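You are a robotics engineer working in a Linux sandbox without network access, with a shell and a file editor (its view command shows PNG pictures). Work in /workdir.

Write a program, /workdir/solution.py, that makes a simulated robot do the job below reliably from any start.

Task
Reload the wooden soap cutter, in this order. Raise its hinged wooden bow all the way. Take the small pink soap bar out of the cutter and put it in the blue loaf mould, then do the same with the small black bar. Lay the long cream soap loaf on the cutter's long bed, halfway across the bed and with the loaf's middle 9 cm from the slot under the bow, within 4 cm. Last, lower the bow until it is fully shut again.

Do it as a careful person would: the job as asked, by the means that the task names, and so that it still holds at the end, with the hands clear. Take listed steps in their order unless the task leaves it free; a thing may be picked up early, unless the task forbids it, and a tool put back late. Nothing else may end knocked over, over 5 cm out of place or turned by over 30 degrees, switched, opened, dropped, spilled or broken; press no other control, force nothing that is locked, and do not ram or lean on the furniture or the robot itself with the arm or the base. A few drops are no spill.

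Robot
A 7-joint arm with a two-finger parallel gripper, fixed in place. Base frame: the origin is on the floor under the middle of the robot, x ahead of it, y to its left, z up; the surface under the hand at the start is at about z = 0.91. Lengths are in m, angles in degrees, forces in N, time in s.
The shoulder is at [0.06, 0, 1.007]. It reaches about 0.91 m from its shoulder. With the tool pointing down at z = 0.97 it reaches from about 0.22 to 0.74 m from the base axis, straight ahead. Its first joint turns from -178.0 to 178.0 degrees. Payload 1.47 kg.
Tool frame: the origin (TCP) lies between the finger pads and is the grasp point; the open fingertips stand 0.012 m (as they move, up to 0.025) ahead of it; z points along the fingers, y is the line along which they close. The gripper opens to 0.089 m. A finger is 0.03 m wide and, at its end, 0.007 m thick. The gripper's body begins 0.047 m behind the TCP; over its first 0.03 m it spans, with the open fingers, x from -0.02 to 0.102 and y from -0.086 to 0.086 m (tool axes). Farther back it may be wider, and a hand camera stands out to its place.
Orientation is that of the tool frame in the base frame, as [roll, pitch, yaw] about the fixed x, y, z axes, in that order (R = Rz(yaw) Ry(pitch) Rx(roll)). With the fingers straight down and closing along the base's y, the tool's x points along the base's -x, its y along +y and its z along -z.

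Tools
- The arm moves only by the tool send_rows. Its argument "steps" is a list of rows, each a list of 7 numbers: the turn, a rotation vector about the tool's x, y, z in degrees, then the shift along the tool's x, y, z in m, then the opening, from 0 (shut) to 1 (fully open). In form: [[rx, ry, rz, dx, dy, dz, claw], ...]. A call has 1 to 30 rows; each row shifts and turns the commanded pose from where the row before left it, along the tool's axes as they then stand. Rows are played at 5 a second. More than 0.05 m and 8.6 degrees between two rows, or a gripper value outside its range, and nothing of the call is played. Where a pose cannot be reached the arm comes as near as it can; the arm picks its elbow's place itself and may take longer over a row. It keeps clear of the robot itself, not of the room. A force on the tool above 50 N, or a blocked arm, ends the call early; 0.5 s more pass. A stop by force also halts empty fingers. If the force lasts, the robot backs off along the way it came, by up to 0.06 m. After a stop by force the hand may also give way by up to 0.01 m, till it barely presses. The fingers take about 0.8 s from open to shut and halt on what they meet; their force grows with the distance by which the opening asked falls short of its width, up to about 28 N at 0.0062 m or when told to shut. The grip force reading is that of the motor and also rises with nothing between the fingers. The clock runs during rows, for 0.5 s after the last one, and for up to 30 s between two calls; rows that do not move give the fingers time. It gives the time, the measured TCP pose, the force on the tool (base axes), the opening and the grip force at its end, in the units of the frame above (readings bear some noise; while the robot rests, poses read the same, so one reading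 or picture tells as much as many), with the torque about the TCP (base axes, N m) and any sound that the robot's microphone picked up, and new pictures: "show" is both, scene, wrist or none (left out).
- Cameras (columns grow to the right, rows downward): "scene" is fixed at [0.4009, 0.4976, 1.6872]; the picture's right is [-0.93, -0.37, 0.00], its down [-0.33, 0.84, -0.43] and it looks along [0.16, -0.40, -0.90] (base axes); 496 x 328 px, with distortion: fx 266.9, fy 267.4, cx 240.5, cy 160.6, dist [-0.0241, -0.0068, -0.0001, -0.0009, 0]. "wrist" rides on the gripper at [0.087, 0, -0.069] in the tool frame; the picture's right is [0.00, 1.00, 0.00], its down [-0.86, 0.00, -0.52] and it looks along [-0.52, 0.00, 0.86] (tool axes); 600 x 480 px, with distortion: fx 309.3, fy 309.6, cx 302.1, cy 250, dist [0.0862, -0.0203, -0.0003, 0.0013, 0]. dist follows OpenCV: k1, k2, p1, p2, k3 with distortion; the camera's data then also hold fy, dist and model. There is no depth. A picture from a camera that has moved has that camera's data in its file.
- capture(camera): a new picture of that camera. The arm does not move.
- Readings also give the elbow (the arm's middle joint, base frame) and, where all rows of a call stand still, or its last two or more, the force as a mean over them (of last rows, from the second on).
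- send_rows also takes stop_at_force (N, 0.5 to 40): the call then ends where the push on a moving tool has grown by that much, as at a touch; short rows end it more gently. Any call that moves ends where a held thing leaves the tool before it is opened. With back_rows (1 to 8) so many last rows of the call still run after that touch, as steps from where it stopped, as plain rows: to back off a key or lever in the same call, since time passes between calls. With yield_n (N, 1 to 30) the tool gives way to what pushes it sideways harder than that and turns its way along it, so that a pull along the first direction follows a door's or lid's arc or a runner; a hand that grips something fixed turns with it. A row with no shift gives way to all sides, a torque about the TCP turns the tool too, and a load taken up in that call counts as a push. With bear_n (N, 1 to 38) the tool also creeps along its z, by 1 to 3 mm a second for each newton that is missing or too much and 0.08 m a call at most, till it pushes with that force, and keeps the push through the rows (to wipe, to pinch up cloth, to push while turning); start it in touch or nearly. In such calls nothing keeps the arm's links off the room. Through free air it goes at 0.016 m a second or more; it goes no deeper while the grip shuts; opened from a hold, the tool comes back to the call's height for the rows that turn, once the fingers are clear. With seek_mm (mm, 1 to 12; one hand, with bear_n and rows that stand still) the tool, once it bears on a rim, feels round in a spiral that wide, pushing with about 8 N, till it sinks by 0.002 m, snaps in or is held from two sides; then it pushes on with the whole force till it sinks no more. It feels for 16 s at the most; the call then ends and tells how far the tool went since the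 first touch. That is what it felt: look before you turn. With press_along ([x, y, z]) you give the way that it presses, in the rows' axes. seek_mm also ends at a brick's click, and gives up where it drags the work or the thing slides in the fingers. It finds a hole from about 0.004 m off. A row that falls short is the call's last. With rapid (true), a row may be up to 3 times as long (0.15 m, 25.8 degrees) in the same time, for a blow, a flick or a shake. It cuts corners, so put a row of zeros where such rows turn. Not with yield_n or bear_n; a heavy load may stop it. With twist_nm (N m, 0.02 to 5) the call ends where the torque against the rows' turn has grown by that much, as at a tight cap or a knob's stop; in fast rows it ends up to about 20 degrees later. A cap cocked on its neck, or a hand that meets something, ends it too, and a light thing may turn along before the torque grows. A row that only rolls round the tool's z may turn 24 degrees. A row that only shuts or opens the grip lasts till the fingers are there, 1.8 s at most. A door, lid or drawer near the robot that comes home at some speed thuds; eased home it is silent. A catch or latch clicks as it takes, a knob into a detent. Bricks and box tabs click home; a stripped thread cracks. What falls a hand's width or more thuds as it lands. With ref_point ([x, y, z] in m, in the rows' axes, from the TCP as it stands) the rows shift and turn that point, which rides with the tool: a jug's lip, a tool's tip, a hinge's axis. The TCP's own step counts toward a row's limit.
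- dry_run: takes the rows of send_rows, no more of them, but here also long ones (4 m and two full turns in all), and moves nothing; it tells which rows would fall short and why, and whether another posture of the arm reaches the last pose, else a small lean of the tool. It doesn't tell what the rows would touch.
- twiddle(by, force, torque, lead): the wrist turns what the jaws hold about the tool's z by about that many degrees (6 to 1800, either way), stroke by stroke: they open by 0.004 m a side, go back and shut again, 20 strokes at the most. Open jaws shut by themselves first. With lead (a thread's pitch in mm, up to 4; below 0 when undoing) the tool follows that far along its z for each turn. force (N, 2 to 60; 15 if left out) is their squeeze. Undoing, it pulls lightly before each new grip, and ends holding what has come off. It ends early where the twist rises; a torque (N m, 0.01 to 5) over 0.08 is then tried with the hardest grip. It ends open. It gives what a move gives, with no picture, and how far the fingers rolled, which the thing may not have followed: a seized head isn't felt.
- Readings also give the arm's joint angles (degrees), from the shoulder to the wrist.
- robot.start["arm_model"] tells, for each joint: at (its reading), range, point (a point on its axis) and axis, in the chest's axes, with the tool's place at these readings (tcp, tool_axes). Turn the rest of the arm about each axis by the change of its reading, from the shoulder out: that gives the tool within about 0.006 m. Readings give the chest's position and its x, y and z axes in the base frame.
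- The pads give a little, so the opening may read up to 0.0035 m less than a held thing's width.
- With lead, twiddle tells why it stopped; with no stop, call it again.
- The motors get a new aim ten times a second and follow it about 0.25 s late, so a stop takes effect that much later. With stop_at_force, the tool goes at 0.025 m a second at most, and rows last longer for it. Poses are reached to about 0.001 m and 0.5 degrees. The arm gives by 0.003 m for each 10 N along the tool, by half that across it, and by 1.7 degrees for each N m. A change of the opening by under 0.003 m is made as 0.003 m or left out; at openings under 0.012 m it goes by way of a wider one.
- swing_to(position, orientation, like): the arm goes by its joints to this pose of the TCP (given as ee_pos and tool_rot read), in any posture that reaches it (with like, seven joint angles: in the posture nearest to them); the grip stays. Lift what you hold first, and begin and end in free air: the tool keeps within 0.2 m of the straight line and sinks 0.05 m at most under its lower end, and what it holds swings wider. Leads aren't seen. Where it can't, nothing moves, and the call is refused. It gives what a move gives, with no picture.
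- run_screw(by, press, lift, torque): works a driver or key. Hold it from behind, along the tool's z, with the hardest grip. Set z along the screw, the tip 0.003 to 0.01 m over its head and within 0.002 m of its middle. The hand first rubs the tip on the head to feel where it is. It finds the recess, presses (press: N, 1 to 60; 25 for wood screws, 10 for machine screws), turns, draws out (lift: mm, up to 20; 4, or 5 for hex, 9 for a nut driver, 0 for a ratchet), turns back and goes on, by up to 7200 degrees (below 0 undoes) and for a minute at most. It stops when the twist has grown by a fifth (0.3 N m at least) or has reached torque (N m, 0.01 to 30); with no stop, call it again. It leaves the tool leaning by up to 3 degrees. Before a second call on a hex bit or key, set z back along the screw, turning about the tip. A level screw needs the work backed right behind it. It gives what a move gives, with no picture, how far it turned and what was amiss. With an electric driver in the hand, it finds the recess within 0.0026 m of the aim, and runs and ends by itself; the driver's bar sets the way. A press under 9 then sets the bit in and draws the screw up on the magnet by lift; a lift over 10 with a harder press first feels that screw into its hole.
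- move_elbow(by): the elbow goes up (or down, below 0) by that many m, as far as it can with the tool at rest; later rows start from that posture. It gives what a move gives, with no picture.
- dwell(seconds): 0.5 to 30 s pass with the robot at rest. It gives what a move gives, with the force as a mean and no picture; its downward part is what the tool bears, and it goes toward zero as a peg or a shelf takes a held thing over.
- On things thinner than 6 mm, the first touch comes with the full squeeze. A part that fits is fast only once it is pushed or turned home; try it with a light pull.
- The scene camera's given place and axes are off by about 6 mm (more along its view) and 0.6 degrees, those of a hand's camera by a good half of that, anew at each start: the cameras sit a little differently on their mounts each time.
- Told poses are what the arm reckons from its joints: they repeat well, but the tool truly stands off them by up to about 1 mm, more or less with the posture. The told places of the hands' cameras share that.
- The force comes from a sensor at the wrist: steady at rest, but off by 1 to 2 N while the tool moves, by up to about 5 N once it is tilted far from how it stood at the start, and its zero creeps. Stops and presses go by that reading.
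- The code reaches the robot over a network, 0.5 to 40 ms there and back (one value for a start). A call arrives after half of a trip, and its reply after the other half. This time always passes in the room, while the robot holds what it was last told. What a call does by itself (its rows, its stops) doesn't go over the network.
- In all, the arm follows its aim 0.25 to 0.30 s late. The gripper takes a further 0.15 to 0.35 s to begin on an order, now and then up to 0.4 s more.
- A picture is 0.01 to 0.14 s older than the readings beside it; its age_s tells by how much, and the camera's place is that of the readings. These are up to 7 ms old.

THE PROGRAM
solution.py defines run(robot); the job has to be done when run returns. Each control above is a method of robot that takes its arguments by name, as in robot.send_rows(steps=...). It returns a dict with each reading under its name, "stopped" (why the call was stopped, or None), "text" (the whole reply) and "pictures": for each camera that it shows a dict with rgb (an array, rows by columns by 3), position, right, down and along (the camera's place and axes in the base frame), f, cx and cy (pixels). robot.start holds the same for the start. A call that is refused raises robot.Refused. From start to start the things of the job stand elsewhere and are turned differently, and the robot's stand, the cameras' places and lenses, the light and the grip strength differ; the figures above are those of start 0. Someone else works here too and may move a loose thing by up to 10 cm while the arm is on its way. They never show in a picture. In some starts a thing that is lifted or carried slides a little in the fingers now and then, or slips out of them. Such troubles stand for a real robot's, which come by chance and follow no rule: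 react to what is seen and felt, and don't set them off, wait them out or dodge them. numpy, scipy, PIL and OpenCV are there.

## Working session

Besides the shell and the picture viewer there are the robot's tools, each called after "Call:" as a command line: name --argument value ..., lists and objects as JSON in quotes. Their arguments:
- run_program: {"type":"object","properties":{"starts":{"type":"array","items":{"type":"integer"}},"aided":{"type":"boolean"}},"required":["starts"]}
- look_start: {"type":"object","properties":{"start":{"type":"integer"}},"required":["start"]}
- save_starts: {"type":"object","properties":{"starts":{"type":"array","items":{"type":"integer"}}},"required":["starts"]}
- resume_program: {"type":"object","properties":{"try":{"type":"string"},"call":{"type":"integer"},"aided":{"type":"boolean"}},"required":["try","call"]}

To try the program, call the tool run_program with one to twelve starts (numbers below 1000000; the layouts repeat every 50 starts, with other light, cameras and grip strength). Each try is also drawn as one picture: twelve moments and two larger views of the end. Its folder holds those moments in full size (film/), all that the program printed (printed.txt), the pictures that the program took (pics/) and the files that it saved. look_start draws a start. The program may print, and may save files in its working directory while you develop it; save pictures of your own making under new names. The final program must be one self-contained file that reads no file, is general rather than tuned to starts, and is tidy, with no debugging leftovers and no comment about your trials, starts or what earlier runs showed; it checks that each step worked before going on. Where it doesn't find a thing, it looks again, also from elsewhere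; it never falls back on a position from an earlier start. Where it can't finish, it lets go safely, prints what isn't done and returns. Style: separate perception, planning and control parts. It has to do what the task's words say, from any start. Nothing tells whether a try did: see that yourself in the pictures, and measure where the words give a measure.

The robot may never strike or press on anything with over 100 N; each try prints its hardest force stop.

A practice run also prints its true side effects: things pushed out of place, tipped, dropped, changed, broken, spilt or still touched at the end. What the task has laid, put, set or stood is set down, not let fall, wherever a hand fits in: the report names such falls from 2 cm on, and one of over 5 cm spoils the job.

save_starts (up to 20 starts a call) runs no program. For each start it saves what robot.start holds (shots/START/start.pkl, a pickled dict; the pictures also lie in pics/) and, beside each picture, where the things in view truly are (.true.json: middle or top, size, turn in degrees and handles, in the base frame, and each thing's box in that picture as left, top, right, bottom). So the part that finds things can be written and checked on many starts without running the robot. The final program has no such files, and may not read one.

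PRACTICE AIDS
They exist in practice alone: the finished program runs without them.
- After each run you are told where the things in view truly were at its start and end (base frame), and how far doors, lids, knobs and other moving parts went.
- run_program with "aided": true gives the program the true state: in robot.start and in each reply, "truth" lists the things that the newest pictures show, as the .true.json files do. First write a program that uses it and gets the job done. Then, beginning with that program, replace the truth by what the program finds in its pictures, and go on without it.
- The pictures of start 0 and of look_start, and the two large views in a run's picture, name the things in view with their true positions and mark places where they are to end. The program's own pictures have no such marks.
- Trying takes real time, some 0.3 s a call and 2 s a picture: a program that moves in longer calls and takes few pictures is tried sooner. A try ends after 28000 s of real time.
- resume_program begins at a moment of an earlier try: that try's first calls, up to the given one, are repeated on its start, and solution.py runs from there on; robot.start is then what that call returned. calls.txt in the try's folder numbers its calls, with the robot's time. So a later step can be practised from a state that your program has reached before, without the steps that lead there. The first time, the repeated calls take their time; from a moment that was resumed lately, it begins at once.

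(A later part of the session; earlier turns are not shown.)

```bash
cd /workdir; ls; wc -l src/*.py; cat src/10_base.py src/20_perception.py
```

```text
dev
pics
runs
shots
solution.py
src
src_v1
src_v2
start0
view
  355 src/10_base.py
  457 src/20_perception.py
  415 src/30_planning.py
   75 src/40_control.py
  284 src/50_job.py
 1586 total
"""Reload the wooden soap cutter.

Raise the bow, put the pink and then the black bar in the mould, lay the loaf on
the bed, lower the bow.  The parts of this file: geometry, the shapes of the things,
perception, planning, control, and the job.  Poses are 4x4 matrices in the base
frame; lengths are in metres and angles in degrees.
"""
import itertools

import cv2
import numpy as np
from scipy.spatial.transform import Rotation

# ======================================================================= geometry

X, Y, Z = np.eye(3)
CORNER_SIGNS = np.array(list(itertools.product((-1.0, 1.0), repeat=3)))


def pose_of(rotation, position):
    """Pose, or stack of poses, from rotation matrices and positions."""
    rotation, position = np.asarray(rotation, float), np.asarray(position, float)
    pose = np.zeros(np.broadcast_shapes(rotation.shape[:-2], position.shape[:-1]) + (4, 4))
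    pose[..., :3, :3], pose[..., :3, 3], pose[..., 3, 3] = rotation, position, 1.0
    return pose


def shift(x=0.0, y=0.0, z=0.0):
    return pose_of(np.eye(3), np.stack(np.broadcast_arrays(x, y, z), axis=-1))


def turn(axis, degrees=1.0):
    """Pose that turns about `axis`, by `degrees` times the length of that axis."""
    vector = np.asarray(axis, float) * np.radians(degrees)[..., None]
    matrix = Rotation.from_rotvec(vector.reshape(-1, 3)).as_matrix()
    return pose_of(matrix.reshape(vector.shape + (3,)), np.zeros(3))


def inverse(pose):
    back = np.swapaxes(pose[..., :3, :3], -1, -2)
    return pose_of(back, -(back @ pose[..., :3, 3:])[..., 0])


def carry(pose, points):
    """Points given in the frame `pose`, in the frame that the pose is given in."""
    return np.asarray(points) @ np.swapaxes(pose[..., :3, :3], -1, -2) + pose[..., None, :3, 3]


def turn_vector(pose):
    return Rotation.from_matrix(pose[..., :3, :3]).as_rotvec(degrees=True)


def difference(a, b):
    """Distance and angle between two poses."""
    step = inverse(a) @ b
    return np.linalg.norm(step[..., :3, 3], axis=-1), np.linalg.norm(turn_vector(step), axis=-1)


def wrap(degrees, period=360.0):
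    return (degrees + period / 2) % period - period / 2


def excess(value, limit, scale):
    """How far a value lies above a limit, in units of `scale`."""
    return np.maximum(value - limit, 0.0) / scale


def minimise(cost, seeds, low, high, rounds=26, tries=40):
    """Improve each seed by random steps, giving up the worse ones on the way.

    Values with equal bounds keep what the seed says.  Returns the best row and its cost.
    """
    random = np.random.default_rng(0)
    best, low, high = np.array(seeds, float), np.array(low, float), np.array(high, float)
    free = high > low
    for number, size in enumerate(np.geomspace(0.3, 0.02, rounds)):
        shape = (len(best), max(tries, 160 // len(best)), best.shape[1])
        steps = random.normal(size=shape) * (random.random(shape) < 0.4) * size * (high - low)
        steps[:, 0] = 0.0
        rows = np.where(free, np.clip(best[:, None] + steps, low, high), best[:, None])
        costs = cost(rows.reshape(-1, shape[2])).reshape(shape[:2])
        best, costs = rows[np.arange(len(best)), costs.argmin(axis=1)], costs.min(axis=1)
        order = np.argsort(costs)
        best = best[order[:max(2, (len(best) + 1) // 2)] if number % 3 == 2 else order]
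    return best[0], float(costs.min())


class Boxes:
    """A set of oriented boxes, each with the room that it likes to have around it."""

    def __init__(self, frames, half, margin=0.0):
        self.frames = np.asarray(frames, float).reshape(-1, 4, 4)
        self.half = np.asarray(half, float).reshape(-1, 3)
        self.margin = np.broadcast_to(margin, len(self.half))

    @classmethod
    def spanning(cls, *spans, margin=0.0):
        """Boxes from (x0, x1, y0, y1, z0, z1)."""
        ends = np.array(spans, float).reshape(-1, 3, 2)
        return cls(pose_of(np.eye(3), ends.mean(2)), np.ptp(ends, axis=2) / 2, margin)

    def __add__(self, other):
        return Boxes(np.r_[self.frames, other.frames], np.r_[self.half, other.half],
                     np.r_[self.margin, other.margin])

    def at(self, pose):
        return Boxes(pose @ self.frames, self.half, self.margin)

    def grown(self, by):
        return Boxes(self.frames, self.half + by, self.margin)

    def corners(self):
        return carry(self.frames, CORNER_SIGNS * self.half[:, None])


NO_BOXES = Boxes(np.zeros((0, 4, 4)), np.zeros((0, 3)))


def box_gaps(frames_a, half_a, frames_b, half_b):
    """Gap between pairs of boxes along their best separating axis (< 0: they overlap)."""
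    b = inverse(frames_a) @ frames_b
    edges = np.swapaxes(b[:, :3, :3], 1, 2)
    crossed = np.cross(np.eye(3)[None, :, None], edges[:, None]).reshape(-1, 9, 3)
    axes = np.concatenate([np.broadcast_to(np.eye(3), edges.shape), edges, crossed], axis=1)
    length = np.linalg.norm(axes, axis=2)
    gap = (np.abs(axes @ b[:, :3, 3:]) - np.abs(axes) @ half_a[..., None]
           - np.abs(axes @ b[:, :3, :3]) @ half_b[..., None])[..., 0]
    return np.where(length > 1e-3, gap / np.maximum(length, 1e-3), -np.inf).max(axis=1)


def extent(pose, half, direction):
    """How far a box reaches from its middle along a direction."""
    return np.abs(np.einsum("...ij,...i->...j", pose[..., :3, :3], direction)) @ half


# ========================================================= the shapes of the things

COUNTER = 0.910
PINK, BLACK, LOAF, MOULD, CUTTER = "pink bar", "black bar", "loaf", "mould", "cutter"

# Soap: half sizes about the middle.
SOAP = {PINK: np.array([0.0125, 0.026, 0.029]),
        BLACK: np.array([0.0125, 0.026, 0.029]),
        LOAF: np.array([0.026, 0.079, 0.029])}

# Cutter: the origin is on the counter under the hinge, x points from the bed's free
# edge to its fence, y from the slot along the long bed.
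BED_TOP = 0.046
BED_SPAN = (-0.1453, -0.030, 0.0, 0.2653)
BED_MIDDLE = -0.090
LOAF_FROM_SLOT, LOAF_TOLERANCE = 0.093, 0.032
HINGE = shift(z=0.040)
BOW_SHUT, BOW_OPEN = 0.0, 68.0
CUTTER_WOOD = Boxes.spanning(BED_SPAN + (0.030, BED_TOP),
                             (-0.0326, -0.0180, 0.0017, 0.2659, 0.021, 0.1143),
                             (-0.1453, -0.0192, -0.1253, -0.0037, 0.030, BED_TOP), margin=0.004)
CUTTER_FITTINGS = Boxes.spanning((-0.196, 0.016, -0.023, 0.044, 0.0, 0.022),
                                 (-0.170, -0.010, 0.180, 0.250, 0.0, 0.022),
                                 (-0.096, -0.066, -0.105, -0.075, BED_TOP, 0.070), margin=0.004)

# Bow, about its hinge: top bar, rear post, front post; the wire runs between the posts.
BOW_WIDTH, BOW_SLOPE = 0.018, 5.2
BOW_WOOD = Boxes([shift(-0.086, -0.0045, 0.1041) @ turn(Z, 2.1) @ turn(Y, -BOW_SLOPE) @ turn(X, 0.9),
                  shift(0.0004, -0.0005, 0.0654) @ turn(Z, -4.0),
                  shift(-0.165, -0.0037, 0.043) @ turn(Z, -47.0) @ turn(Y, 4.6)],
                 [(0.0975, 0.0082, 0.0162), (0.0068, 0.0099, 0.0755), (0.0118, 0.0081, 0.0593)],
                 margin=0.006)
BOW_WIRE = Boxes.spanning((-0.165, 0.0, -0.003, 0.0, -0.012, 0.002), margin=0.004)

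# Mould: the origin is on the counter under its middle, y runs along it.
MOULD_RIM, MOULD_FLOOR = 0.0692, 0.005
MOULD_INSIDE = (0.026, 0.080)
MOULD_OUTSIDE = Boxes.spanning((-0.036, 0.036, -0.090, 0.090, 0.0645, MOULD_RIM),
                               (-0.032, 0.032, -0.079, 0.079, 0.003, 0.0645))
MOULD_WALLS = Boxes.spanning((-0.036, -0.026, -0.090, 0.090, 0.0, MOULD_RIM),
                             (0.026, 0.036, -0.090, 0.090, 0.0, MOULD_RIM),
                             (-0.036, 0.036, -0.090, -0.080, 0.0, MOULD_RIM),
                             (-0.036, 0.036, 0.080, 0.090, 0.0, MOULD_RIM), margin=0.003)

# Room, about the foot of the wall behind the hinge (x points into the wall): the wall,
# its cupboard, the strip where bottles stand, which is low where the bow swings, and
# the end of the counter beyond the cutter, where an appliance stands.
ALONG_WALL = Boxes.spanning((0.0, 0.1, -2.0, 2.0, 0.0, 1.0),
                            (-0.235, 0.1, -2.0, 2.0, 0.51, 1.0),
                            (-0.135, 0.1, -2.0, -0.11, 0.0, 0.30),
                            (-0.135, 0.1, -0.11, 0.11, 0.0, 0.175),
                            (-0.135, 0.1, 0.11, 2.0, 0.0, 0.30),
                            (-0.62, 0.1, -2.0, -0.29, 0.0, 0.29), margin=0.008)
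BEHIND_BOW = Boxes.spanning((0.13, 0.30, -0.11, 0.11, 0.0, 0.28), margin=0.008)
COUNTER_DEPTH = 0.618
COUNTER_TOP = Boxes.spanning((-2.0, 2.0, -2.0, 2.0, COUNTER - 0.1, COUNTER), margin=0.002)

# Robot.  The hand is given in the tool frame.
SHOULDER = np.array([0.06, 0.0, 1.007])
PEDESTAL = Boxes.spanning((-0.02, 0.14, -0.08, 0.08, 0.6, 1.09), margin=0.02)
FLANGE_TO_TCP, WRIST_OFFSET, ARM_LENGTH = 0.247, 0.076, 0.642
FULL_OPENING = 0.089
FINGERS_DOWN = pose_of(np.diag([1.0, -1.0, -1.0]), np.zeros(3))
WRIST_CAMERA = pose_of(np.array([(0, 1, 0), (-0.8553, 0, -0.5181), (-0.5181, 0, 0.8553)]).T,
                       (0.087, 0.0, -0.069))
HAND_BODY = Boxes.spanning((-0.028, 0.028, -0.051, 0.051, -0.090, -0.048),
                           (-0.037, 0.037, -0.051, 0.051, -0.175, -0.090),
                           (-0.061, -0.030, -0.017, 0.017, -0.127, -0.086),
                           (0.068, 0.110, -0.022, 0.022, -0.105, -0.062),
                           (0.030, 0.090, -0.010, 0.010, -0.135, -0.090),
                           (-0.042, 0.042, -0.042, 0.042, -0.305, -0.175), margin=0.008)
OPEN_FINGERS = Boxes.spanning((-0.0135, 0.0135, 0.0442, 0.0447, -0.03, 0.0099),
                              (-0.0146, 0.0146, 0.0447, 0.0529, -0.03, 0.0107))
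OPEN_FINGERS += OPEN_FINGERS.at(turn(Z, 180.0))


def fingertip(opening):
    """How far the fingertips stand ahead of the TCP."""
    return float(np.interp(opening, (0.025, 0.055, 0.072, 0.089), (0.0245, 0.021, 0.0175, 0.012)))


def fingers(opening):
    """Pads, the ribs on their backs, knuckles and links."""
    tip, inner = fingertip(opening), opening / 2
    outer = float(np.interp(opening, (0.0, 0.025, 0.055, 0.089), (0.052, 0.063, 0.077, 0.087)))
    parts = ((0.015, inner, inner + 0.007, tip - 0.045, tip, 0.002),
             (0.011, inner, inner + 0.013, tip - 0.045, tip - 0.010, 0.002),
             (0.015, inner, inner + 0.024, tip - 0.060, tip - 0.043, 0.004),
             (0.015, inner, outer, -0.090, tip - 0.058, 0.004))
    return sum((Boxes.spanning((-x, x, side * y0, side * y1, z0, z1), margin=margin)
                for x, y0, y1, z0, z1, margin in parts for side in (-1, 1)), NO_BOXES)


def hand(opening):
    return fingers(opening) + HAND_BODY


def soap_box(name):
    return Boxes(np.eye(4), SOAP[name], margin=0.002)


def bow_frame(cutter, angle):
    return cutter @ HINGE @ turn(Y, angle)


def holder_of(name):
    return CUTTER if name == LOAF else MOULD


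def laid_flat(pose):
    """The pose, turned by the least that stands one of its axes upright."""
    axis = pose[:3, np.abs(pose[2, :3]).argmax()]
    axis = axis * np.sign(axis[2])
    about = np.cross(axis, Z) / max(np.hypot(*axis[:2]), 1e-9)
    return pose_of((turn(about, np.degrees(np.arccos(min(axis[2], 1.0)))) @ pose)[:3, :3], pose[:3, 3])


class Load:
    """A piece of soap in the fingers: the axis it is gripped across, and its pose in the tool frame."""

    def __init__(self, name, axis, held):
        self.name, self.axis, self.held = name, axis, held
        self.width = 2 * SOAP[name][axis]


class World:
    """What is known of the room: the last seen pose of each thing, and the bow's angle."""

    def __init__(self, scene_camera):
        self.poses = {}
        self.bow = BOW_SHUT
        self.wall = None
        self.load = None
        self.dead_ends = []
        self.fixtures = COUNTER_TOP + PEDESTAL + Boxes(scene_camera, (0.05, 0.05, 0.04), 0.01)

    def move(self, name, pose):
        """Note a new pose; soap that lies in or on the thing goes with it."""
        if name in self.poses and name != CUTTER:
            alike = pose @ turn(np.r_[[0 * X], np.eye(3)], 180.0)
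            pose = alike[difference(self.poses[name], alike)[1].argmin()]
        if name in self.poses and name not in SOAP:
            for rider in SOAP.keys() & self.poses.keys():
                if self.is_over(name, self.poses[rider][:3, 3]):
                    self.poses[rider] = pose @ inverse(self.poses[name]) @ self.poses[rider]
        self.poses[name] = pose

    def take(self, name, axis, tool, width):
        """Note a grip across an axis; the width that is felt tells which way up the soap really is."""
        felt = np.abs(2 * SOAP[name] - width - 0.001).argmin()
        pose = self.poses.pop(name) @ turn(np.cross(*np.eye(3)[[axis, felt]]), 90.0)
        self.load = Load(name, felt, inverse(tool) @ pose)

    def let_go(self, tool):
        load, self.load = self.load, None
        self.poses[load.name] = self.resting(load.name, tool @ load.held)

    def resting(self, name, pose):
        """Where soap at this pose comes to lie."""
        pose = laid_flat(pose)
        pose[2, 3] = self.surface(pose[:3, 3]) + extent(pose, SOAP[name], Z)
        return pose

    def lies_flat(self, name):
        if name not in SOAP:
            return True
        distance, angle = difference(self.poses[name], self.resting(name, self.poses[name]))
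        return distance < 0.004 and angle < 4.0

    def bow_frame(self):
        return bow_frame(self.poses[CUTTER], self.bow)

    def boxes(self, name):
        pose = self.poses[name]
        if name == CUTTER:
            return (CUTTER_WOOD + CUTTER_FITTINGS).at(pose) + (BOW_WOOD + BOW_WIRE).at(self.bow_frame())
        return (MOULD_WALLS if name == MOULD else soap_box(name)).at(pose)

    def things(self, without=()):
        return sum((self.boxes(name) for name in self.poses if name not in without), NO_BOXES)

    def room(self):
        if self.wall is None:
            return self.fixtures
        if CUTTER not in self.poses:
            return self.fixtures + ALONG_WALL.at(self.wall)
        along, across = (inverse(self.wall) @ self.poses[CUTTER])[1::-1, 3]
        return self.fixtures + (ALONG_WALL + BEHIND_BOW.at(shift(across))).at(self.wall @ shift(y=along))

    def obstacles(self, without=()):
        return self.room() + self.things(without)

    def hand(self, opening):
        """The hand with its load, in the tool frame."""
        return hand(opening) + (soap_box(self.load.name).at(self.load.held) if self.load else NO_BOXES)

    def is_over(self, holder, points):
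        """Whether points lie over the cutter's beds, or over the mould's floor."""
        if holder not in self.poses:
            return np.zeros(np.shape(points)[:-1], bool)
        x, y, _ = np.moveaxis((points - self.poses[holder][:3, 3]) @ self.poses[holder][:3, :3], -1, 0)
< truncated lines 354-558 >
...ence, radius):
        """How far outside each point the best edge lies, in pixels, and how good it is."""
        steps = np.arange(-radius - 5, radius + 6)
        across = self.pixels[:, None] + steps[:, None] * self.normal[:, None]
        along = self.normal[:, None, ::-1] * (1.5, -1.5)
        tint = sum(view.sample(view.tint, across + side * along) for side in (-1, 0, 1)) / 3
        likeness = view.sample(evidence, across)
        valid = view.sample(view.valid, across) > 0.9

        def window(values, start, stop):
            shifted = [values[:, 4 + offset:len(steps) - 4 + offset] for offset in range(start, stop)]
            return sum(shifted) / len(shifted)

        contrast = np.linalg.norm((window(tint, -2, 0) - window(tint, 1, 3)) * (2.0, 1.5, 1.0), axis=2)
        inside, outside = window(likeness, -4, -1), window(likeness, 2, 5)
        fitting = np.where(self.outer[:, None], (0.3 + 0.7 * inside) * (1 - 0.8 * outside),
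                           0.6 * np.maximum(inside, outside))
        before, here, after = contrast[:, :-2], contrast[:, 1:-1], contrast[:, 2:]
        goodness = ((np.minimum(contrast / 0.25, 1.0) * fitting)[:, 1:-1]
                    * ((here >= before) & (here > after)) * valid[:, 5:-5])
        offsets = steps[5:-5] + 0.5 * (after - before) / np.maximum(2 * here - before - after, 1e-6)
        best = (goodness * np.exp(-0.5 * (steps[5:-5] / (radius + 1)) ** 2)).argmax(axis=1)
        rows = np.arange(len(best))
        return np.where(goodness[rows, best] > 0, offsets[rows, best], 0.0), goodness[rows, best]


class Fit:
    """A model's pose, fitted from a guess to the edges in a view.

    `quality` tells how well edges and colour agree, `share` how much of the outline
    shows, and `doubt` how uncertain the position is.
    """

    def __init__(self, view, model, guess, bow, occluders, freedom, axes=np.eye(4), radii=(14, 9, 5, 3, 3)):
        pivot = pose_of(axes[:3, :3], guess[:3, 3])

        def placed(change):
            return (pivot @ shift(*change.T[:3]) @ turn(change[..., 3:6]) @ inverse(pivot) @ guess,
                    bow + change[..., 6])

        evidence, change = view.evidence(model.name), np.zeros(7)
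        self.quality, self.share, self.doubt = 0.0, 0.0, np.inf
        self.pose, self.bow = guess, bow
        for radius in radii:
            outline = Outline(view, model, self.pose, self.bow, occluders)
            if outline.outer.sum() < 6:
                return
            offsets, goodness = outline.match(view, evidence, radius)
            corners = model.corners(*placed(change + 0.01 * np.diag(freedom))).reshape(7, -1, 3)
            flow = view.project(outline.weights @ corners) - outline.pixels
            slopes = (flow * outline.normal).sum(axis=2).T / 0.01
            step = np.zeros(7)
            for scale in np.geomspace(radius, max(radius / 5, 0.8), 5):
                weights = goodness / (1 + ((offsets - slopes @ step) / scale) ** 2) ** 2 / 2.5 ** 2
                certainty = slopes.T * weights @ slopes + np.eye(7)
                step = np.linalg.solve(certainty, slopes.T * weights @ offsets - change / freedom)
            change = change + step * freedom
            self.pose, self.bow = placed(change)
        agreeing = np.minimum(goodness / 0.5, 1.0) * between(np.abs(offsets - slopes @ step), -9.0, 1.8, 1.5)
        support = agreeing[outline.outer].sum() / (outline.outer.sum() + 3)
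        self.quality = (2 * support + colour_fill(view, model, self.pose, self.bow, occluders)) / 3
        self.share = outline.share
        spread = np.sqrt(np.diag(np.linalg.inv(certainty))) * freedom
        self.doubt = np.linalg.norm(spread[:3])


def colour_fill(view, model, pose, bow, occluders):
    """How much of what shows of a model has the thing's colour."""
    spots = np.array(list(itertools.product((-0.7, -0.25, 0.25, 0.7), repeat=3)))
    frames = model.frames(pose, bow)
    pixels = view.project(carry(frames, spots * model.boxes.half[:, None]).reshape(-1, 3))
    rays = view.rays(pixels)
    shown = ((view.sample(view.valid, pixels[None])[0] > 0.9)
             & (ray_depths(view.eye, rays, frames, model.boxes.half)
                < ray_depths(view.eye, rays, occluders.frames, occluders.half)))
    return view.sample(view.evidence(model.name), pixels[None])[0][shown].sum() / (shown.sum() + 1)


def match_colour(view, model, middle, radius, occluders, placed, seeds, low, high):
    """Of the poses that `placed` makes from rows, the one that best covers the thing's colour."""
    grid = np.linspace(-radius, radius, 36)
    across = np.linalg.svd([middle - view.eye])[2][1:]
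    pixels = view.project(middle + np.dstack(np.meshgrid(grid, grid)) @ across)
    shown = view.sample(view.valid, pixels) > 0.9
    worth = view.sample(view.evidence(model.name), pixels)[shown] - 0.4
    rays = view.rays(pixels[shown])
    hidden_beyond = ray_depths(view.eye, rays, occluders.frames, occluders.half)

    def cost(rows):
        depths = ray_depths(view.eye, rays, model.frames(*placed(rows)), model.boxes.half)
        return (depths < hidden_beyond) @ -worth

    poses, bows = placed(minimise(cost, seeds, low, high, rounds=16, tries=12)[0][None])
    return poses[0], bows[0]


def colour_spots(view, model, allowed, occluders):
    """Places on the map where there is a patch of a thing's colour and size, the likeliest first."""
    size, height = model.radius / MAP_CELL, COUNTER + 0.05
    evidence = view.from_above(view.evidence(model.name) * view.valid, height)
    peaks = cv2.GaussianBlur(evidence, (0, 0), 0.35 * size) - 0.8 * cv2.GaussianBlur(evidence, (0, 0), size)
    cells = allowed & (peaks > 0.08) & (peaks == cv2.dilate(peaks * allowed, np.ones((int(2 * size),) * 2)))
    spots = np.c_[MAP_POINTS[cells], np.full(cells.sum(), height)][np.argsort(-peaks[cells])]
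    distances = np.linalg.norm(spots - view.eye, axis=1)
    depths = ray_depths(view.eye, (spots - view.eye) / distances[:, None], occluders.frames, occluders.half)
    return spots[depths > distances - 2 * model.radius]


def find_wall(worth):
    """Frame at the foot of the wall, from the strip of the map that holds the most wood."""
    points, width, best = MAP_POINTS[worth != 0], round(COUNTER_DEPTH / 0.002), (0.0, None)
    for angle in np.arange(-90.0, 135.0, 0.5):
        rows = np.clip(points @ turn(Z, angle)[:2, 0] / 0.002, 0, 700).astype(int)
        running = np.cumsum(np.bincount(rows, worth[worth != 0], 701))[:-1]
        strips = running[width:] - running[:-width]
        if strips.max() > best[0]:
            best = strips.max(), turn(Z, angle) @ shift((strips.argmax() + width + 1) * 0.002, 0.0, COUNTER)
    return best[1]


class Eyes:
    """Keeps the world up to date from pictures."""

    def __init__(self, world):
        self.world = world
        self.tints = {"scene": [], "wrist": []}
        self.mount, self.mount_quality = WRIST_CAMERA, 0.6
        self.wood = np.zeros(MAP_POINTS.shape[:2])
        self.counter = np.ones(MAP_POINTS.shape[:2], bool)
        self.errors = {}

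    def observe(self, picture, camera, tool, width, wanted=None):
        """Follow the known things and search for the others; gives those that were found."""
        world, view = self.world, self.calibrated(picture, camera, tool, width)
        if world.load and camera == "wrist":
            self.follow_load(view, tool, width)
        the_hand = world.hand(width).grown(0.002).at(tool)
        if sum(map(len, self.tints.values())) <= 6:
            self.map_counter(view, the_hand)
        found = set()
        for name in MODELS:
            if world.load and name == world.load.name:
                continue
            if camera == "wrist" or name == wanted or name not in (PINK, BLACK, *world.poses):
                fit = self.find(view, name, the_hand + world.things(without=(name,)), name == wanted)
                if fit:
                    error = fit.doubt + CAMERA_ERROR[camera] * np.linalg.norm(fit.pose[:3, 3] - view.eye)
                    self.note(name, fit, error, name == wanted)
                    found.add(name)
        return found

    def calibrated(self, picture, camera, tool, width):
        """A view whose colours refer to the counter, and whose place to the fingers in it."""
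        view = View(picture)
        tint, cells = view.wood_tint(self.counter)
        if cells > 500 or not self.tints[camera]:
            self.tints[camera].append(tint)
        view.counter_tint = np.median(self.tints[camera], axis=0)
        if camera == "wrist":
            if width > FULL_OPENING - 0.0005:
                view.pose = WRIST_CAMERA
                fit = Fit(view, FINGER_MODEL, WRIST_CAMERA, 0.0, NO_BOXES, MOUNTED, WRIST_CAMERA,
                          radii=(20, 12, 7, 4, 3))
                if fit.quality > self.mount_quality:
                    self.mount = WRIST_CAMERA @ inverse(fit.pose) @ WRIST_CAMERA
                    self.mount_quality = fit.quality
            view.pose = tool @ self.mount
        return view

    def map_counter(self, view, occluders):
        """Add the wood in a view to the map, the nearer the surer, and place the wall anew."""
        sights = np.dstack([MAP_POINTS, np.full(self.wood.shape, COUNTER)]).reshape(-1, 3) - view.eye
        distances = np.linalg.norm(sights, axis=1)
        clear = np.isinf(ray_depths(view.eye, sights / distances[:, None], occluders.frames, occluders.half))
        worth = view.from_above((view.evidence(WOOD) - 0.08) * view.valid, COUNTER)
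        self.wood += worth * (clear / distances ** 2).reshape(worth.shape)
        wall = self.world.wall = find_wall(self.wood)
        if wall is not None:
            from_wall = (wall[:2, 3] - MAP_POINTS) @ wall[:2, 0]
            self.counter = (0.0 < from_wall) & (from_wall < COUNTER_DEPTH + 0.02)

    def note(self, name, fit, error, wanted):
        """Take a fit over, unless it only repeats less well what is known."""
        world = self.world
        if not wanted and name in world.poses and error > self.errors[name]:
            distance, angle = difference(world.poses[name], fit.pose)
            if distance < 3 * error and angle < 5.0:
                return
        world.move(name, fit.pose)
        self.errors[name] = error
        if name == CUTTER and (fit.share > 0.88 or wanted and abs(fit.bow - world.bow) > 6.0):
            world.bow = float(fit.bow)

    def follow_load(self, view, tool, width):
        """Measure how the load sits between the pads, where it may have sagged or swung."""
        load, occluders = self.world.load, hand(width).grown(0.002).at(tool)
        pads = shift(z=fingertip(width) - 0.012)
        guesses = [tool @ shift(-sag * tool[2, 0], 0.0, -sag * tool[2, 2])
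                   @ pads @ turn(Y, swing) @ inverse(pads) @ load.held
                   for sag in (0.0, 0.01, 0.02, 0.03) for swing in (0.0, -10.0, 10.0, -22.0, 22.0)]

        def merit(fit):
            distance, angle = difference(guesses[0], fit.pose)
            return fit.quality - min(12 * distance, 0.1) - min(0.012 * angle, 0.1)

        fits = [Fit(view, MODELS[load.name], guess, 0.0, occluders, GRIPPED, tool) for guess in guesses]
        fit = max(fits, key=merit)
        self.errors[load.name] = np.inf
        if fit.quality > 0.6:
            load.held = inverse(tool) @ fit.pose

    def find(self, view, name, occluders, wanted):
        """The best fit of a thing in a view, if it is good enough to believe."""
        world, model, allowed = self.world, MODELS[name], self.counter
        best, to_beat = None, 0.55 if name not in (PINK, BLACK, *world.poses) else 0.65
        if name in world.poses:
            last = world.poses[name]
            fit = Fit(view, model, last, world.bow, occluders, RESTING if world.lies_flat(name) else LEANING)
            if wanted:
                believed = fit.quality > (0.5 if difference(last, fit.pose)[0] < 0.004 else 0.65)
            else:
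                believed = fit.quality > 0.75 and fit.share > 0.4
            if believed and fit.doubt < 0.006:
                best, to_beat = fit, max(to_beat, self.merit(name, fit, 1.0) + 0.02)
            if not wanted and (best or fit.share < 0.7):
                return best
            if not wanted:
                allowed = allowed & (np.linalg.norm(MAP_POINTS - last[:2, 3], axis=2) < 0.1 + model.radius)
        elif name in (PINK, BLACK) and not wanted:
            allowed = world.is_over(CUTTER, np.dstack([MAP_POINTS, 0 * self.wood]))

        spots = colour_spots(view, model, allowed, occluders)[:3 if name in SOAP else 1]
        for leaning in (False, True):
            if leaning and not (wanted and name in SOAP and to_beat < 0.8):
                break
            for spot, way in itertools.product(spots, WAYS_UP if name in SOAP else WAYS_UP[:1]):
                fit = self.fit_at(view, name, spot, way, leaning, occluders)
                if self.merit(name, fit, fit.share) > to_beat and fit.doubt < 0.012:
                    best, to_beat = fit, self.merit(name, fit, fit.share)
        return best

    def merit(self, name, fit, share):
        """A fit's quality, less for what is hidden and for lying in an unusual way."""
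        unusual = 0.0
        if name in SOAP:
            distance, angle = difference(fit.pose, self.world.resting(name, fit.pose))
            propped = min(max(distance / 0.006, angle / 6.0), 1.0)
            unusual = 0.05 * (1 - abs(fit.pose[2, 2])) + 0.08 * propped ** 2
        return fit.quality - 0.3 * (1 - share) - unusual

    def fit_at(self, view, name, spot, way, leaning, occluders):
        """Fit of a thing about a spot, one way up; it lies flat unless it is `leaning`."""
        model, period = MODELS[name], 360.0 if name == CUTTER else 180.0

        def placed(rows):
            x, y, yaw, bow, gap, pitch, roll = rows.T
            poses = (shift(x, y, COUNTER) @ turn(Z, yaw) @ turn(X, pitch) @ turn(Y, roll) @ way
                     @ shift(*-model.middle[:2]))
            if name in SOAP:
                poses[:, 2, 3] = self.world.surface(poses[:, :3, 3]) + extent(poses, SOAP[name], Z) + gap
            return poses, bow

        sight, play = (spot - view.eye) / (spot - view.eye)[2], 0.03 + 0.25 * model.radius
        seeds = [(*(spot + rise * sight)[:2], yaw, bow, 0.0, 0.0, 0.0)
                 for rise in ((-0.025, 0.025) if name in SOAP else (0.0,))
                 for yaw in np.arange(0.0, period, 30.0)
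                 for bow in ((BOW_SHUT, BOW_OPEN) if name == CUTTER else (0.0,))]
        low = np.r_[spot[:2] - play, -30.0, BOW_SHUT, np.array([0.0, -50.0, -50.0]) * leaning]
        high = np.r_[spot[:2] + play, period, BOW_OPEN, np.array([0.07, 50.0, 50.0]) * leaning]
        radius = model.radius + play / 2
        pose, bow = match_colour(view, model, spot, radius, occluders, placed, seeds, low, high)
        return Fit(view, model, pose, bow, occluders, LEANING if leaning else RESTING)
```

```bash
cd /workdir; sed -n 345,360p src/10_base.py; sed -n 1,215p src/20_perception.py
```

```text
    def in_place(self, name):
        if name not in self.poses:
            return False
        soap = inverse(self.poses[holder_of(name)]) @ self.poses[name]
        x, y, z = soap[:3, 3]
        if name != LOAF:
            return self.is_over(MOULD, self.poses[name][:3, 3]) and z < MOULD_RIM - 0.015
        return (np.hypot(x - BED_MIDDLE, y - LOAF_FROM_SLOT) < LOAF_TOLERANCE
                and y - extent(soap, SOAP[LOAF], Y) > 0.003
                and abs(z - extent(soap, SOAP[LOAF], Z) - BED_TOP) < 0.008
                and abs(soap[1, 1]) > np.cos(np.radians(8.0)))

# ===================================================================== perception
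# A thing is found by its colour, then its model is fitted to the edges in the picture.

FACES = np.array([np.flatnonzero(CORNER_SIGNS[:, axis] == sign) for axis in range(3) for sign in (-1, 1)])
EDGES = np.array([(*np.intersect1d(FACES[a], FACES[b]), a, b)
                  for a, b in itertools.combinations(range(6), 2) if a // 2 != b // 2])

# How freely a fit may shift (m) and turn (degrees) a thing, and turn the bow.
RESTING = np.array([0.03, 0.03, 0.0008, 0.4, 0.4, 15.0, 10.0])
LEANING = np.array([0.03, 0.03, 0.02, 20.0, 20.0, 20.0, 10.0])
GRIPPED = np.array([0.008, 0.0007, 0.008, 0.5, 10.0, 0.5, 10.0])
MOUNTED = np.array([0.004, 0.004, 0.004, 0.3, 0.3, 0.3, 10.0])

# The map of the counter, as seen from above.
MAP_CELL, MAP_CORNER, MAP_SIZE = 0.005, np.array([-0.40, -0.50]), (290, 330)
MAP_POINTS = MAP_CORNER + MAP_CELL * np.dstack(np.meshgrid(*map(np.arange, MAP_SIZE)))

WOOD, FINGERS = "wood", "fingers"
CAMERA_ERROR = {"scene": 0.012, "wrist": 0.004}
WAYS_UP = np.array([turn(X, 0.0), turn(X, 90.0), turn(Y, 90.0)])


def between(value, low, high, soft):
    """1 inside a range and 0 outside it, with ramps `soft` wide."""
    return np.clip(np.minimum(value - low, high - value) / soft + 0.5, 0.0, 1.0)


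def colour_evidence(name, tint):
    """How much each pixel looks like a thing, from its tint relative to the counter's."""
    red, yellow, light = np.moveaxis(tint, -1, 0)
    green = yellow - 1.4 * red
    if name == WOOD:
        return (between(red, -0.07, 0.08, 0.03) * between(yellow, -0.10, 0.11, 0.03)
                * between(green, -0.07, 0.06, 0.03))
    if name == CUTTER:
        return between(yellow, 0.15, 9.0, 0.10) * between(red, -0.01, 0.40, 0.04)
    if name == MOULD:
        return between(red, -9.0, -0.33, 0.10) * between(yellow, -0.75, -0.10, 0.10)
    if name == PINK:
        return (between(green, -0.55, -0.12, 0.08) * between(red, -0.20, 0.30, 0.06)
                * between(yellow, -0.40, 0.05, 0.06))
    if name == LOAF:
        return (between(green, 0.05, 0.22, 0.04) * between(red, -0.22, 0.01, 0.04)
                * between(yellow, -0.19, 0.15, 0.04) * between(light, -1.2, 9.0, 0.4))
    if name == FINGERS:
        return between(light, -9.0, -0.6, 0.4) * between(yellow, -0.60, 0.20, 0.15)
    return (between(light + 2.8 * np.abs(red + 0.22), -9.0, -0.12, 0.25)
            * between(red, -0.40, 0.30, 0.08) * between(yellow, -9.0, 0.60, 0.2))


def ray_depths(eye, rays, frames, half):
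    """Distance along each ray to the nearest of some boxes; frames may be stacked hypotheses."""
    origin = ((eye - frames[..., None, :3, 3]) @ frames[..., :3, :3]).astype(np.float32)
    along = rays.astype(np.float32) @ frames[..., :3, :3].astype(np.float32)
    inverse_along = 1.0 / (along + np.float32(1e-9))
    middle, reach = -origin * inverse_along, half[:, None].astype(np.float32) * np.abs(inverse_along)
    near, far = middle - reach, middle + reach
    near = np.maximum(np.maximum(near[..., 0], near[..., 1]), near[..., 2])
    far = np.minimum(np.minimum(far[..., 0], far[..., 1]), far[..., 2])
    return np.where((near < far) & (near > 0), near, np.inf).min(axis=-2, initial=np.inf)


class View:
    """A picture without distortion, as tints (red over green, green over blue, lightness)."""

    def __init__(self, picture):
        self.pose = pose_of(np.array([picture[axis] for axis in ("right", "down", "along")]).T,
                            picture["position"])
        self.focal = np.array([picture["f"], picture.get("fy", picture["f"])])
        self.centre = np.array([picture["cx"], picture["cy"]])
        lens = (np.r_[np.c_[np.diag(self.focal), self.centre], [Z]],
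                np.array(picture.get("dist", np.zeros(5)), float))
        rgb = np.asarray(picture["rgb"], np.float32)
        cover = cv2.undistort(np.ones(rgb.shape[:2], np.float32), *lens)
        self.valid = cv2.erode(cover, np.ones((9, 9)), borderValue=0.0)
        smooth = cv2.GaussianBlur(cv2.undistort(rgb, *lens), (0, 0), 0.7)
        red, green, blue = np.moveaxis(np.log(smooth + 6), -1, 0)
        self.tint = np.dstack([red - green, green - blue, (red + green + blue) / 3])
        self.counter_tint = None
        self._evidence = {}

    @property
    def eye(self):
        return self.pose[:3, 3]

    def evidence(self, name):
        if name not in self._evidence:
            tint = cv2.GaussianBlur(self.tint, (0, 0), 0.9) - self.counter_tint
            self._evidence[name] = colour_evidence(name, tint).astype(np.float32)
        return self._evidence[name]

    def project(self, points):
        """Pixels of points; those behind the camera land far outside the picture."""
        local = (points - self.eye) @ self.pose[:3, :3]
        pixels = self.centre + self.focal * local[..., :2] / np.maximum(local[..., 2:], 0.01)
        return np.where(local[..., 2:] > 0.01, pixels, -1e4)

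    def rays(self, pixels):
        rays = np.c_[(pixels - self.centre) / self.focal, np.ones(len(pixels))] @ self.pose[:3, :3].T
        return rays / np.linalg.norm(rays, axis=1, keepdims=True)

    @staticmethod
    def sample(image, pixels):
        """Values of an image at a (rows, columns, 2) array of pixels."""
        return cv2.remap(image, pixels.astype(np.float32), None, cv2.INTER_LINEAR)

    def from_above(self, image, height):
        """The image laid out on the map, taking all in it to be at one height."""
        points = np.dstack([MAP_POINTS, np.full(MAP_POINTS.shape[:2], height)])
        return self.sample(image, self.project(points))

    def wood_tint(self, cells):
        """Commonest tint near that of the counter's wood among some map cells, and how many have it."""
        tints = self.from_above(self.tint, COUNTER)[cells & (self.from_above(self.valid, COUNTER) > 0.9)]
        tint = np.array([0.20, 0.29, 4.6])
        for spread in (0.06, 0.05, 0.04, 0.03, 0.03, 0.03):
            weights = np.exp(-0.5 * (((tints - tint) / (spread, spread, 0.8)) ** 2).sum(axis=1))
            tint = (weights @ tints + 1e-3 * tint) / (weights.sum() + 1e-3)
        return tint, weights.sum()


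class Model:
    """The look of a thing: its boxes, and which of them are the bow's."""

    def __init__(self, name, boxes, on_bow=False):
        self.name, self.boxes = name, boxes
        self.on_bow = np.broadcast_to(on_bow, len(boxes.half))
        corners = self.corners(np.eye(4)).reshape(-1, 3)
        self.middle = (corners.min(axis=0) + corners.max(axis=0)) / 2
        self.radius = np.linalg.norm(np.ptp(corners, axis=0)) / 2

    def frames(self, pose, bow=0.0):
        """Frames of the parts, for one pose or a stack of them."""
        carriers = np.where(self.on_bow[:, None, None], bow_frame(pose, bow)[..., None, :, :],
                            pose[..., None, :, :])
        return carriers @ self.boxes.frames

    def corners(self, pose, bow=0.0):
        return carry(self.frames(pose, bow), CORNER_SIGNS * self.boxes.half[:, None])


MODELS = {CUTTER: Model(CUTTER, CUTTER_WOOD + BOW_WOOD, np.arange(6) >= 3),
          MOULD: Model(MOULD, MOULD_OUTSIDE),
          **{name: Model(name, soap_box(name)) for name in (LOAF, PINK, BLACK)}}
FINGER_MODEL = Model(FINGERS, OPEN_FINGERS.at(inverse(WRIST_CAMERA)))


class Outline:
    """Points on those edges of a model that show in a view, with their outward normals."""

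    def __init__(self, view, model, pose, bow, occluders):
        corners = model.corners(pose, bow)
        faces, middles = corners[:, FACES], corners.mean(axis=1)
        normals = np.cross(faces[:, :, 3] - faces[:, :, 0], faces[:, :, 2] - faces[:, :, 1])
        facing = (np.einsum("pfi,pfi->pf", normals, view.eye - faces.mean(axis=2))
                  * np.einsum("pfi,pfi->pf", normals, faces.mean(axis=2) - middles[:, None]) > 0)
        shown = facing[:, EDGES[:, 2:]].sum(axis=2)
        part, edge = np.nonzero((shown == 1) | (shown == 2) & (model.name in SOAP))
        first, last = (corners[part, EDGES[edge, end]] - view.eye for end in (0, 1))
        plane = np.cross(first, last)
        plane *= -np.sign(np.einsum("ei,ei->e", plane, middles[part] - view.eye))[:, None]
        angle = np.arctan2(np.linalg.norm(plane, axis=1), np.einsum("ei,ei->e", first, last))
        counts = np.clip(angle * view.focal[0] / 5, 2, 50).astype(int)
        which = np.repeat(np.arange(len(part)), counts)
        share = np.concatenate([np.linspace(0.5 / n + 0.03, 0.97 - 0.5 / n, n) for n in counts])
        weights = np.zeros((len(which), corners.shape[0] * 8))
        for end, weight in enumerate((1 - share, share)):
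            weights[np.arange(len(which)), (8 * part + EDGES[edge, end])[which]] = weight
        normal = (plane @ view.pose[:3, :2])[which]
        normal /= np.linalg.norm(normal, axis=1, keepdims=True) + 1e-12
        points = weights @ corners.reshape(-1, 3)
        pixels, distance = view.project(points), np.linalg.norm(points - view.eye, axis=1)
        outer = (shown[part, edge] == 1)[which]

        beside = view.rays(pixels + 4 * normal)
        bare = ~outer | np.isinf(ray_depths(view.eye, beside, model.frames(pose, bow), model.boxes.half))
        bare |= len(corners) == 1
        keep = bare & (view.sample(view.valid, pixels[None])[0] > 0.9)
        for rays in (beside, view.rays(pixels - 4 * normal)):
            keep &= ray_depths(view.eye, rays, occluders.frames, occluders.half) > distance - 0.002
        self.share = (keep & outer).sum() / max((bare & outer).sum(), 1)
        self.weights, self.pixels, self.normal, self.outer = (
            values[keep] for values in (weights, pixels, normal, outer))

    def match(self, view, evidence, radius):
        """How far outside each point the best edge lies, in pixels, and how good it is."""
        steps = np.arange(-radius - 5, radius + 6)
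        across = self.pixels[:, None] + steps[:, None] * self.normal[:, None]
        along = self.normal[:, None, ::-1] * (1.5, -1.5)
        tint = sum(view.sample(view.tint, across + side * along) for side in (-1, 0, 1)) / 3
        likeness = view.sample(evidence, across)
        valid = view.sample(view.valid, across) > 0.9

        def window(values, start, stop):
            shifted = [values[:, 4 + offset:len(steps) - 4 + offset] for offset in range(start, stop)]
            return sum(shifted) / len(shifted)

        contrast = np.linalg.norm((window(tint, -2, 0) - window(tint, 1, 3)) * (2.0, 1.5, 1.0), axis=2)
        inside, outside = window(likeness, -4, -1), window(likeness, 2, 5)
        fitting = np.where(self.outer[:, None], (0.3 + 0.7 * inside) * (1 - 0.8 * outside),
                           0.6 * np.maximum(inside, outside))
        before, here, after = contrast[:, :-2], contrast[:, 1:-1], contrast[:, 2:]
        goodness = ((np.minimum(contrast / 0.25, 1.0) * fitting)[:, 1:-1]
                    * ((here >= before) & (here > after)) * valid[:, 5:-5])
        offsets = steps[5:-5] + 0.5 * (after - before) / np.maximum(2 * here - before - after, 1e-6)
        best = (goodness * np.exp(-0.5 * (steps[5:-5] / (radius + 1)) ** 2)).argmax(axis=1)
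        rows = np.arange(len(best))
        return np.where(goodness[rows, best] > 0, offsets[rows, best], 0.0), goodness[rows, best]


class Fit:
    """A model's pose, fitted from a guess to the edges in a view.

    `quality` tells how well edges and colour agree, `share` how much of the outline
```

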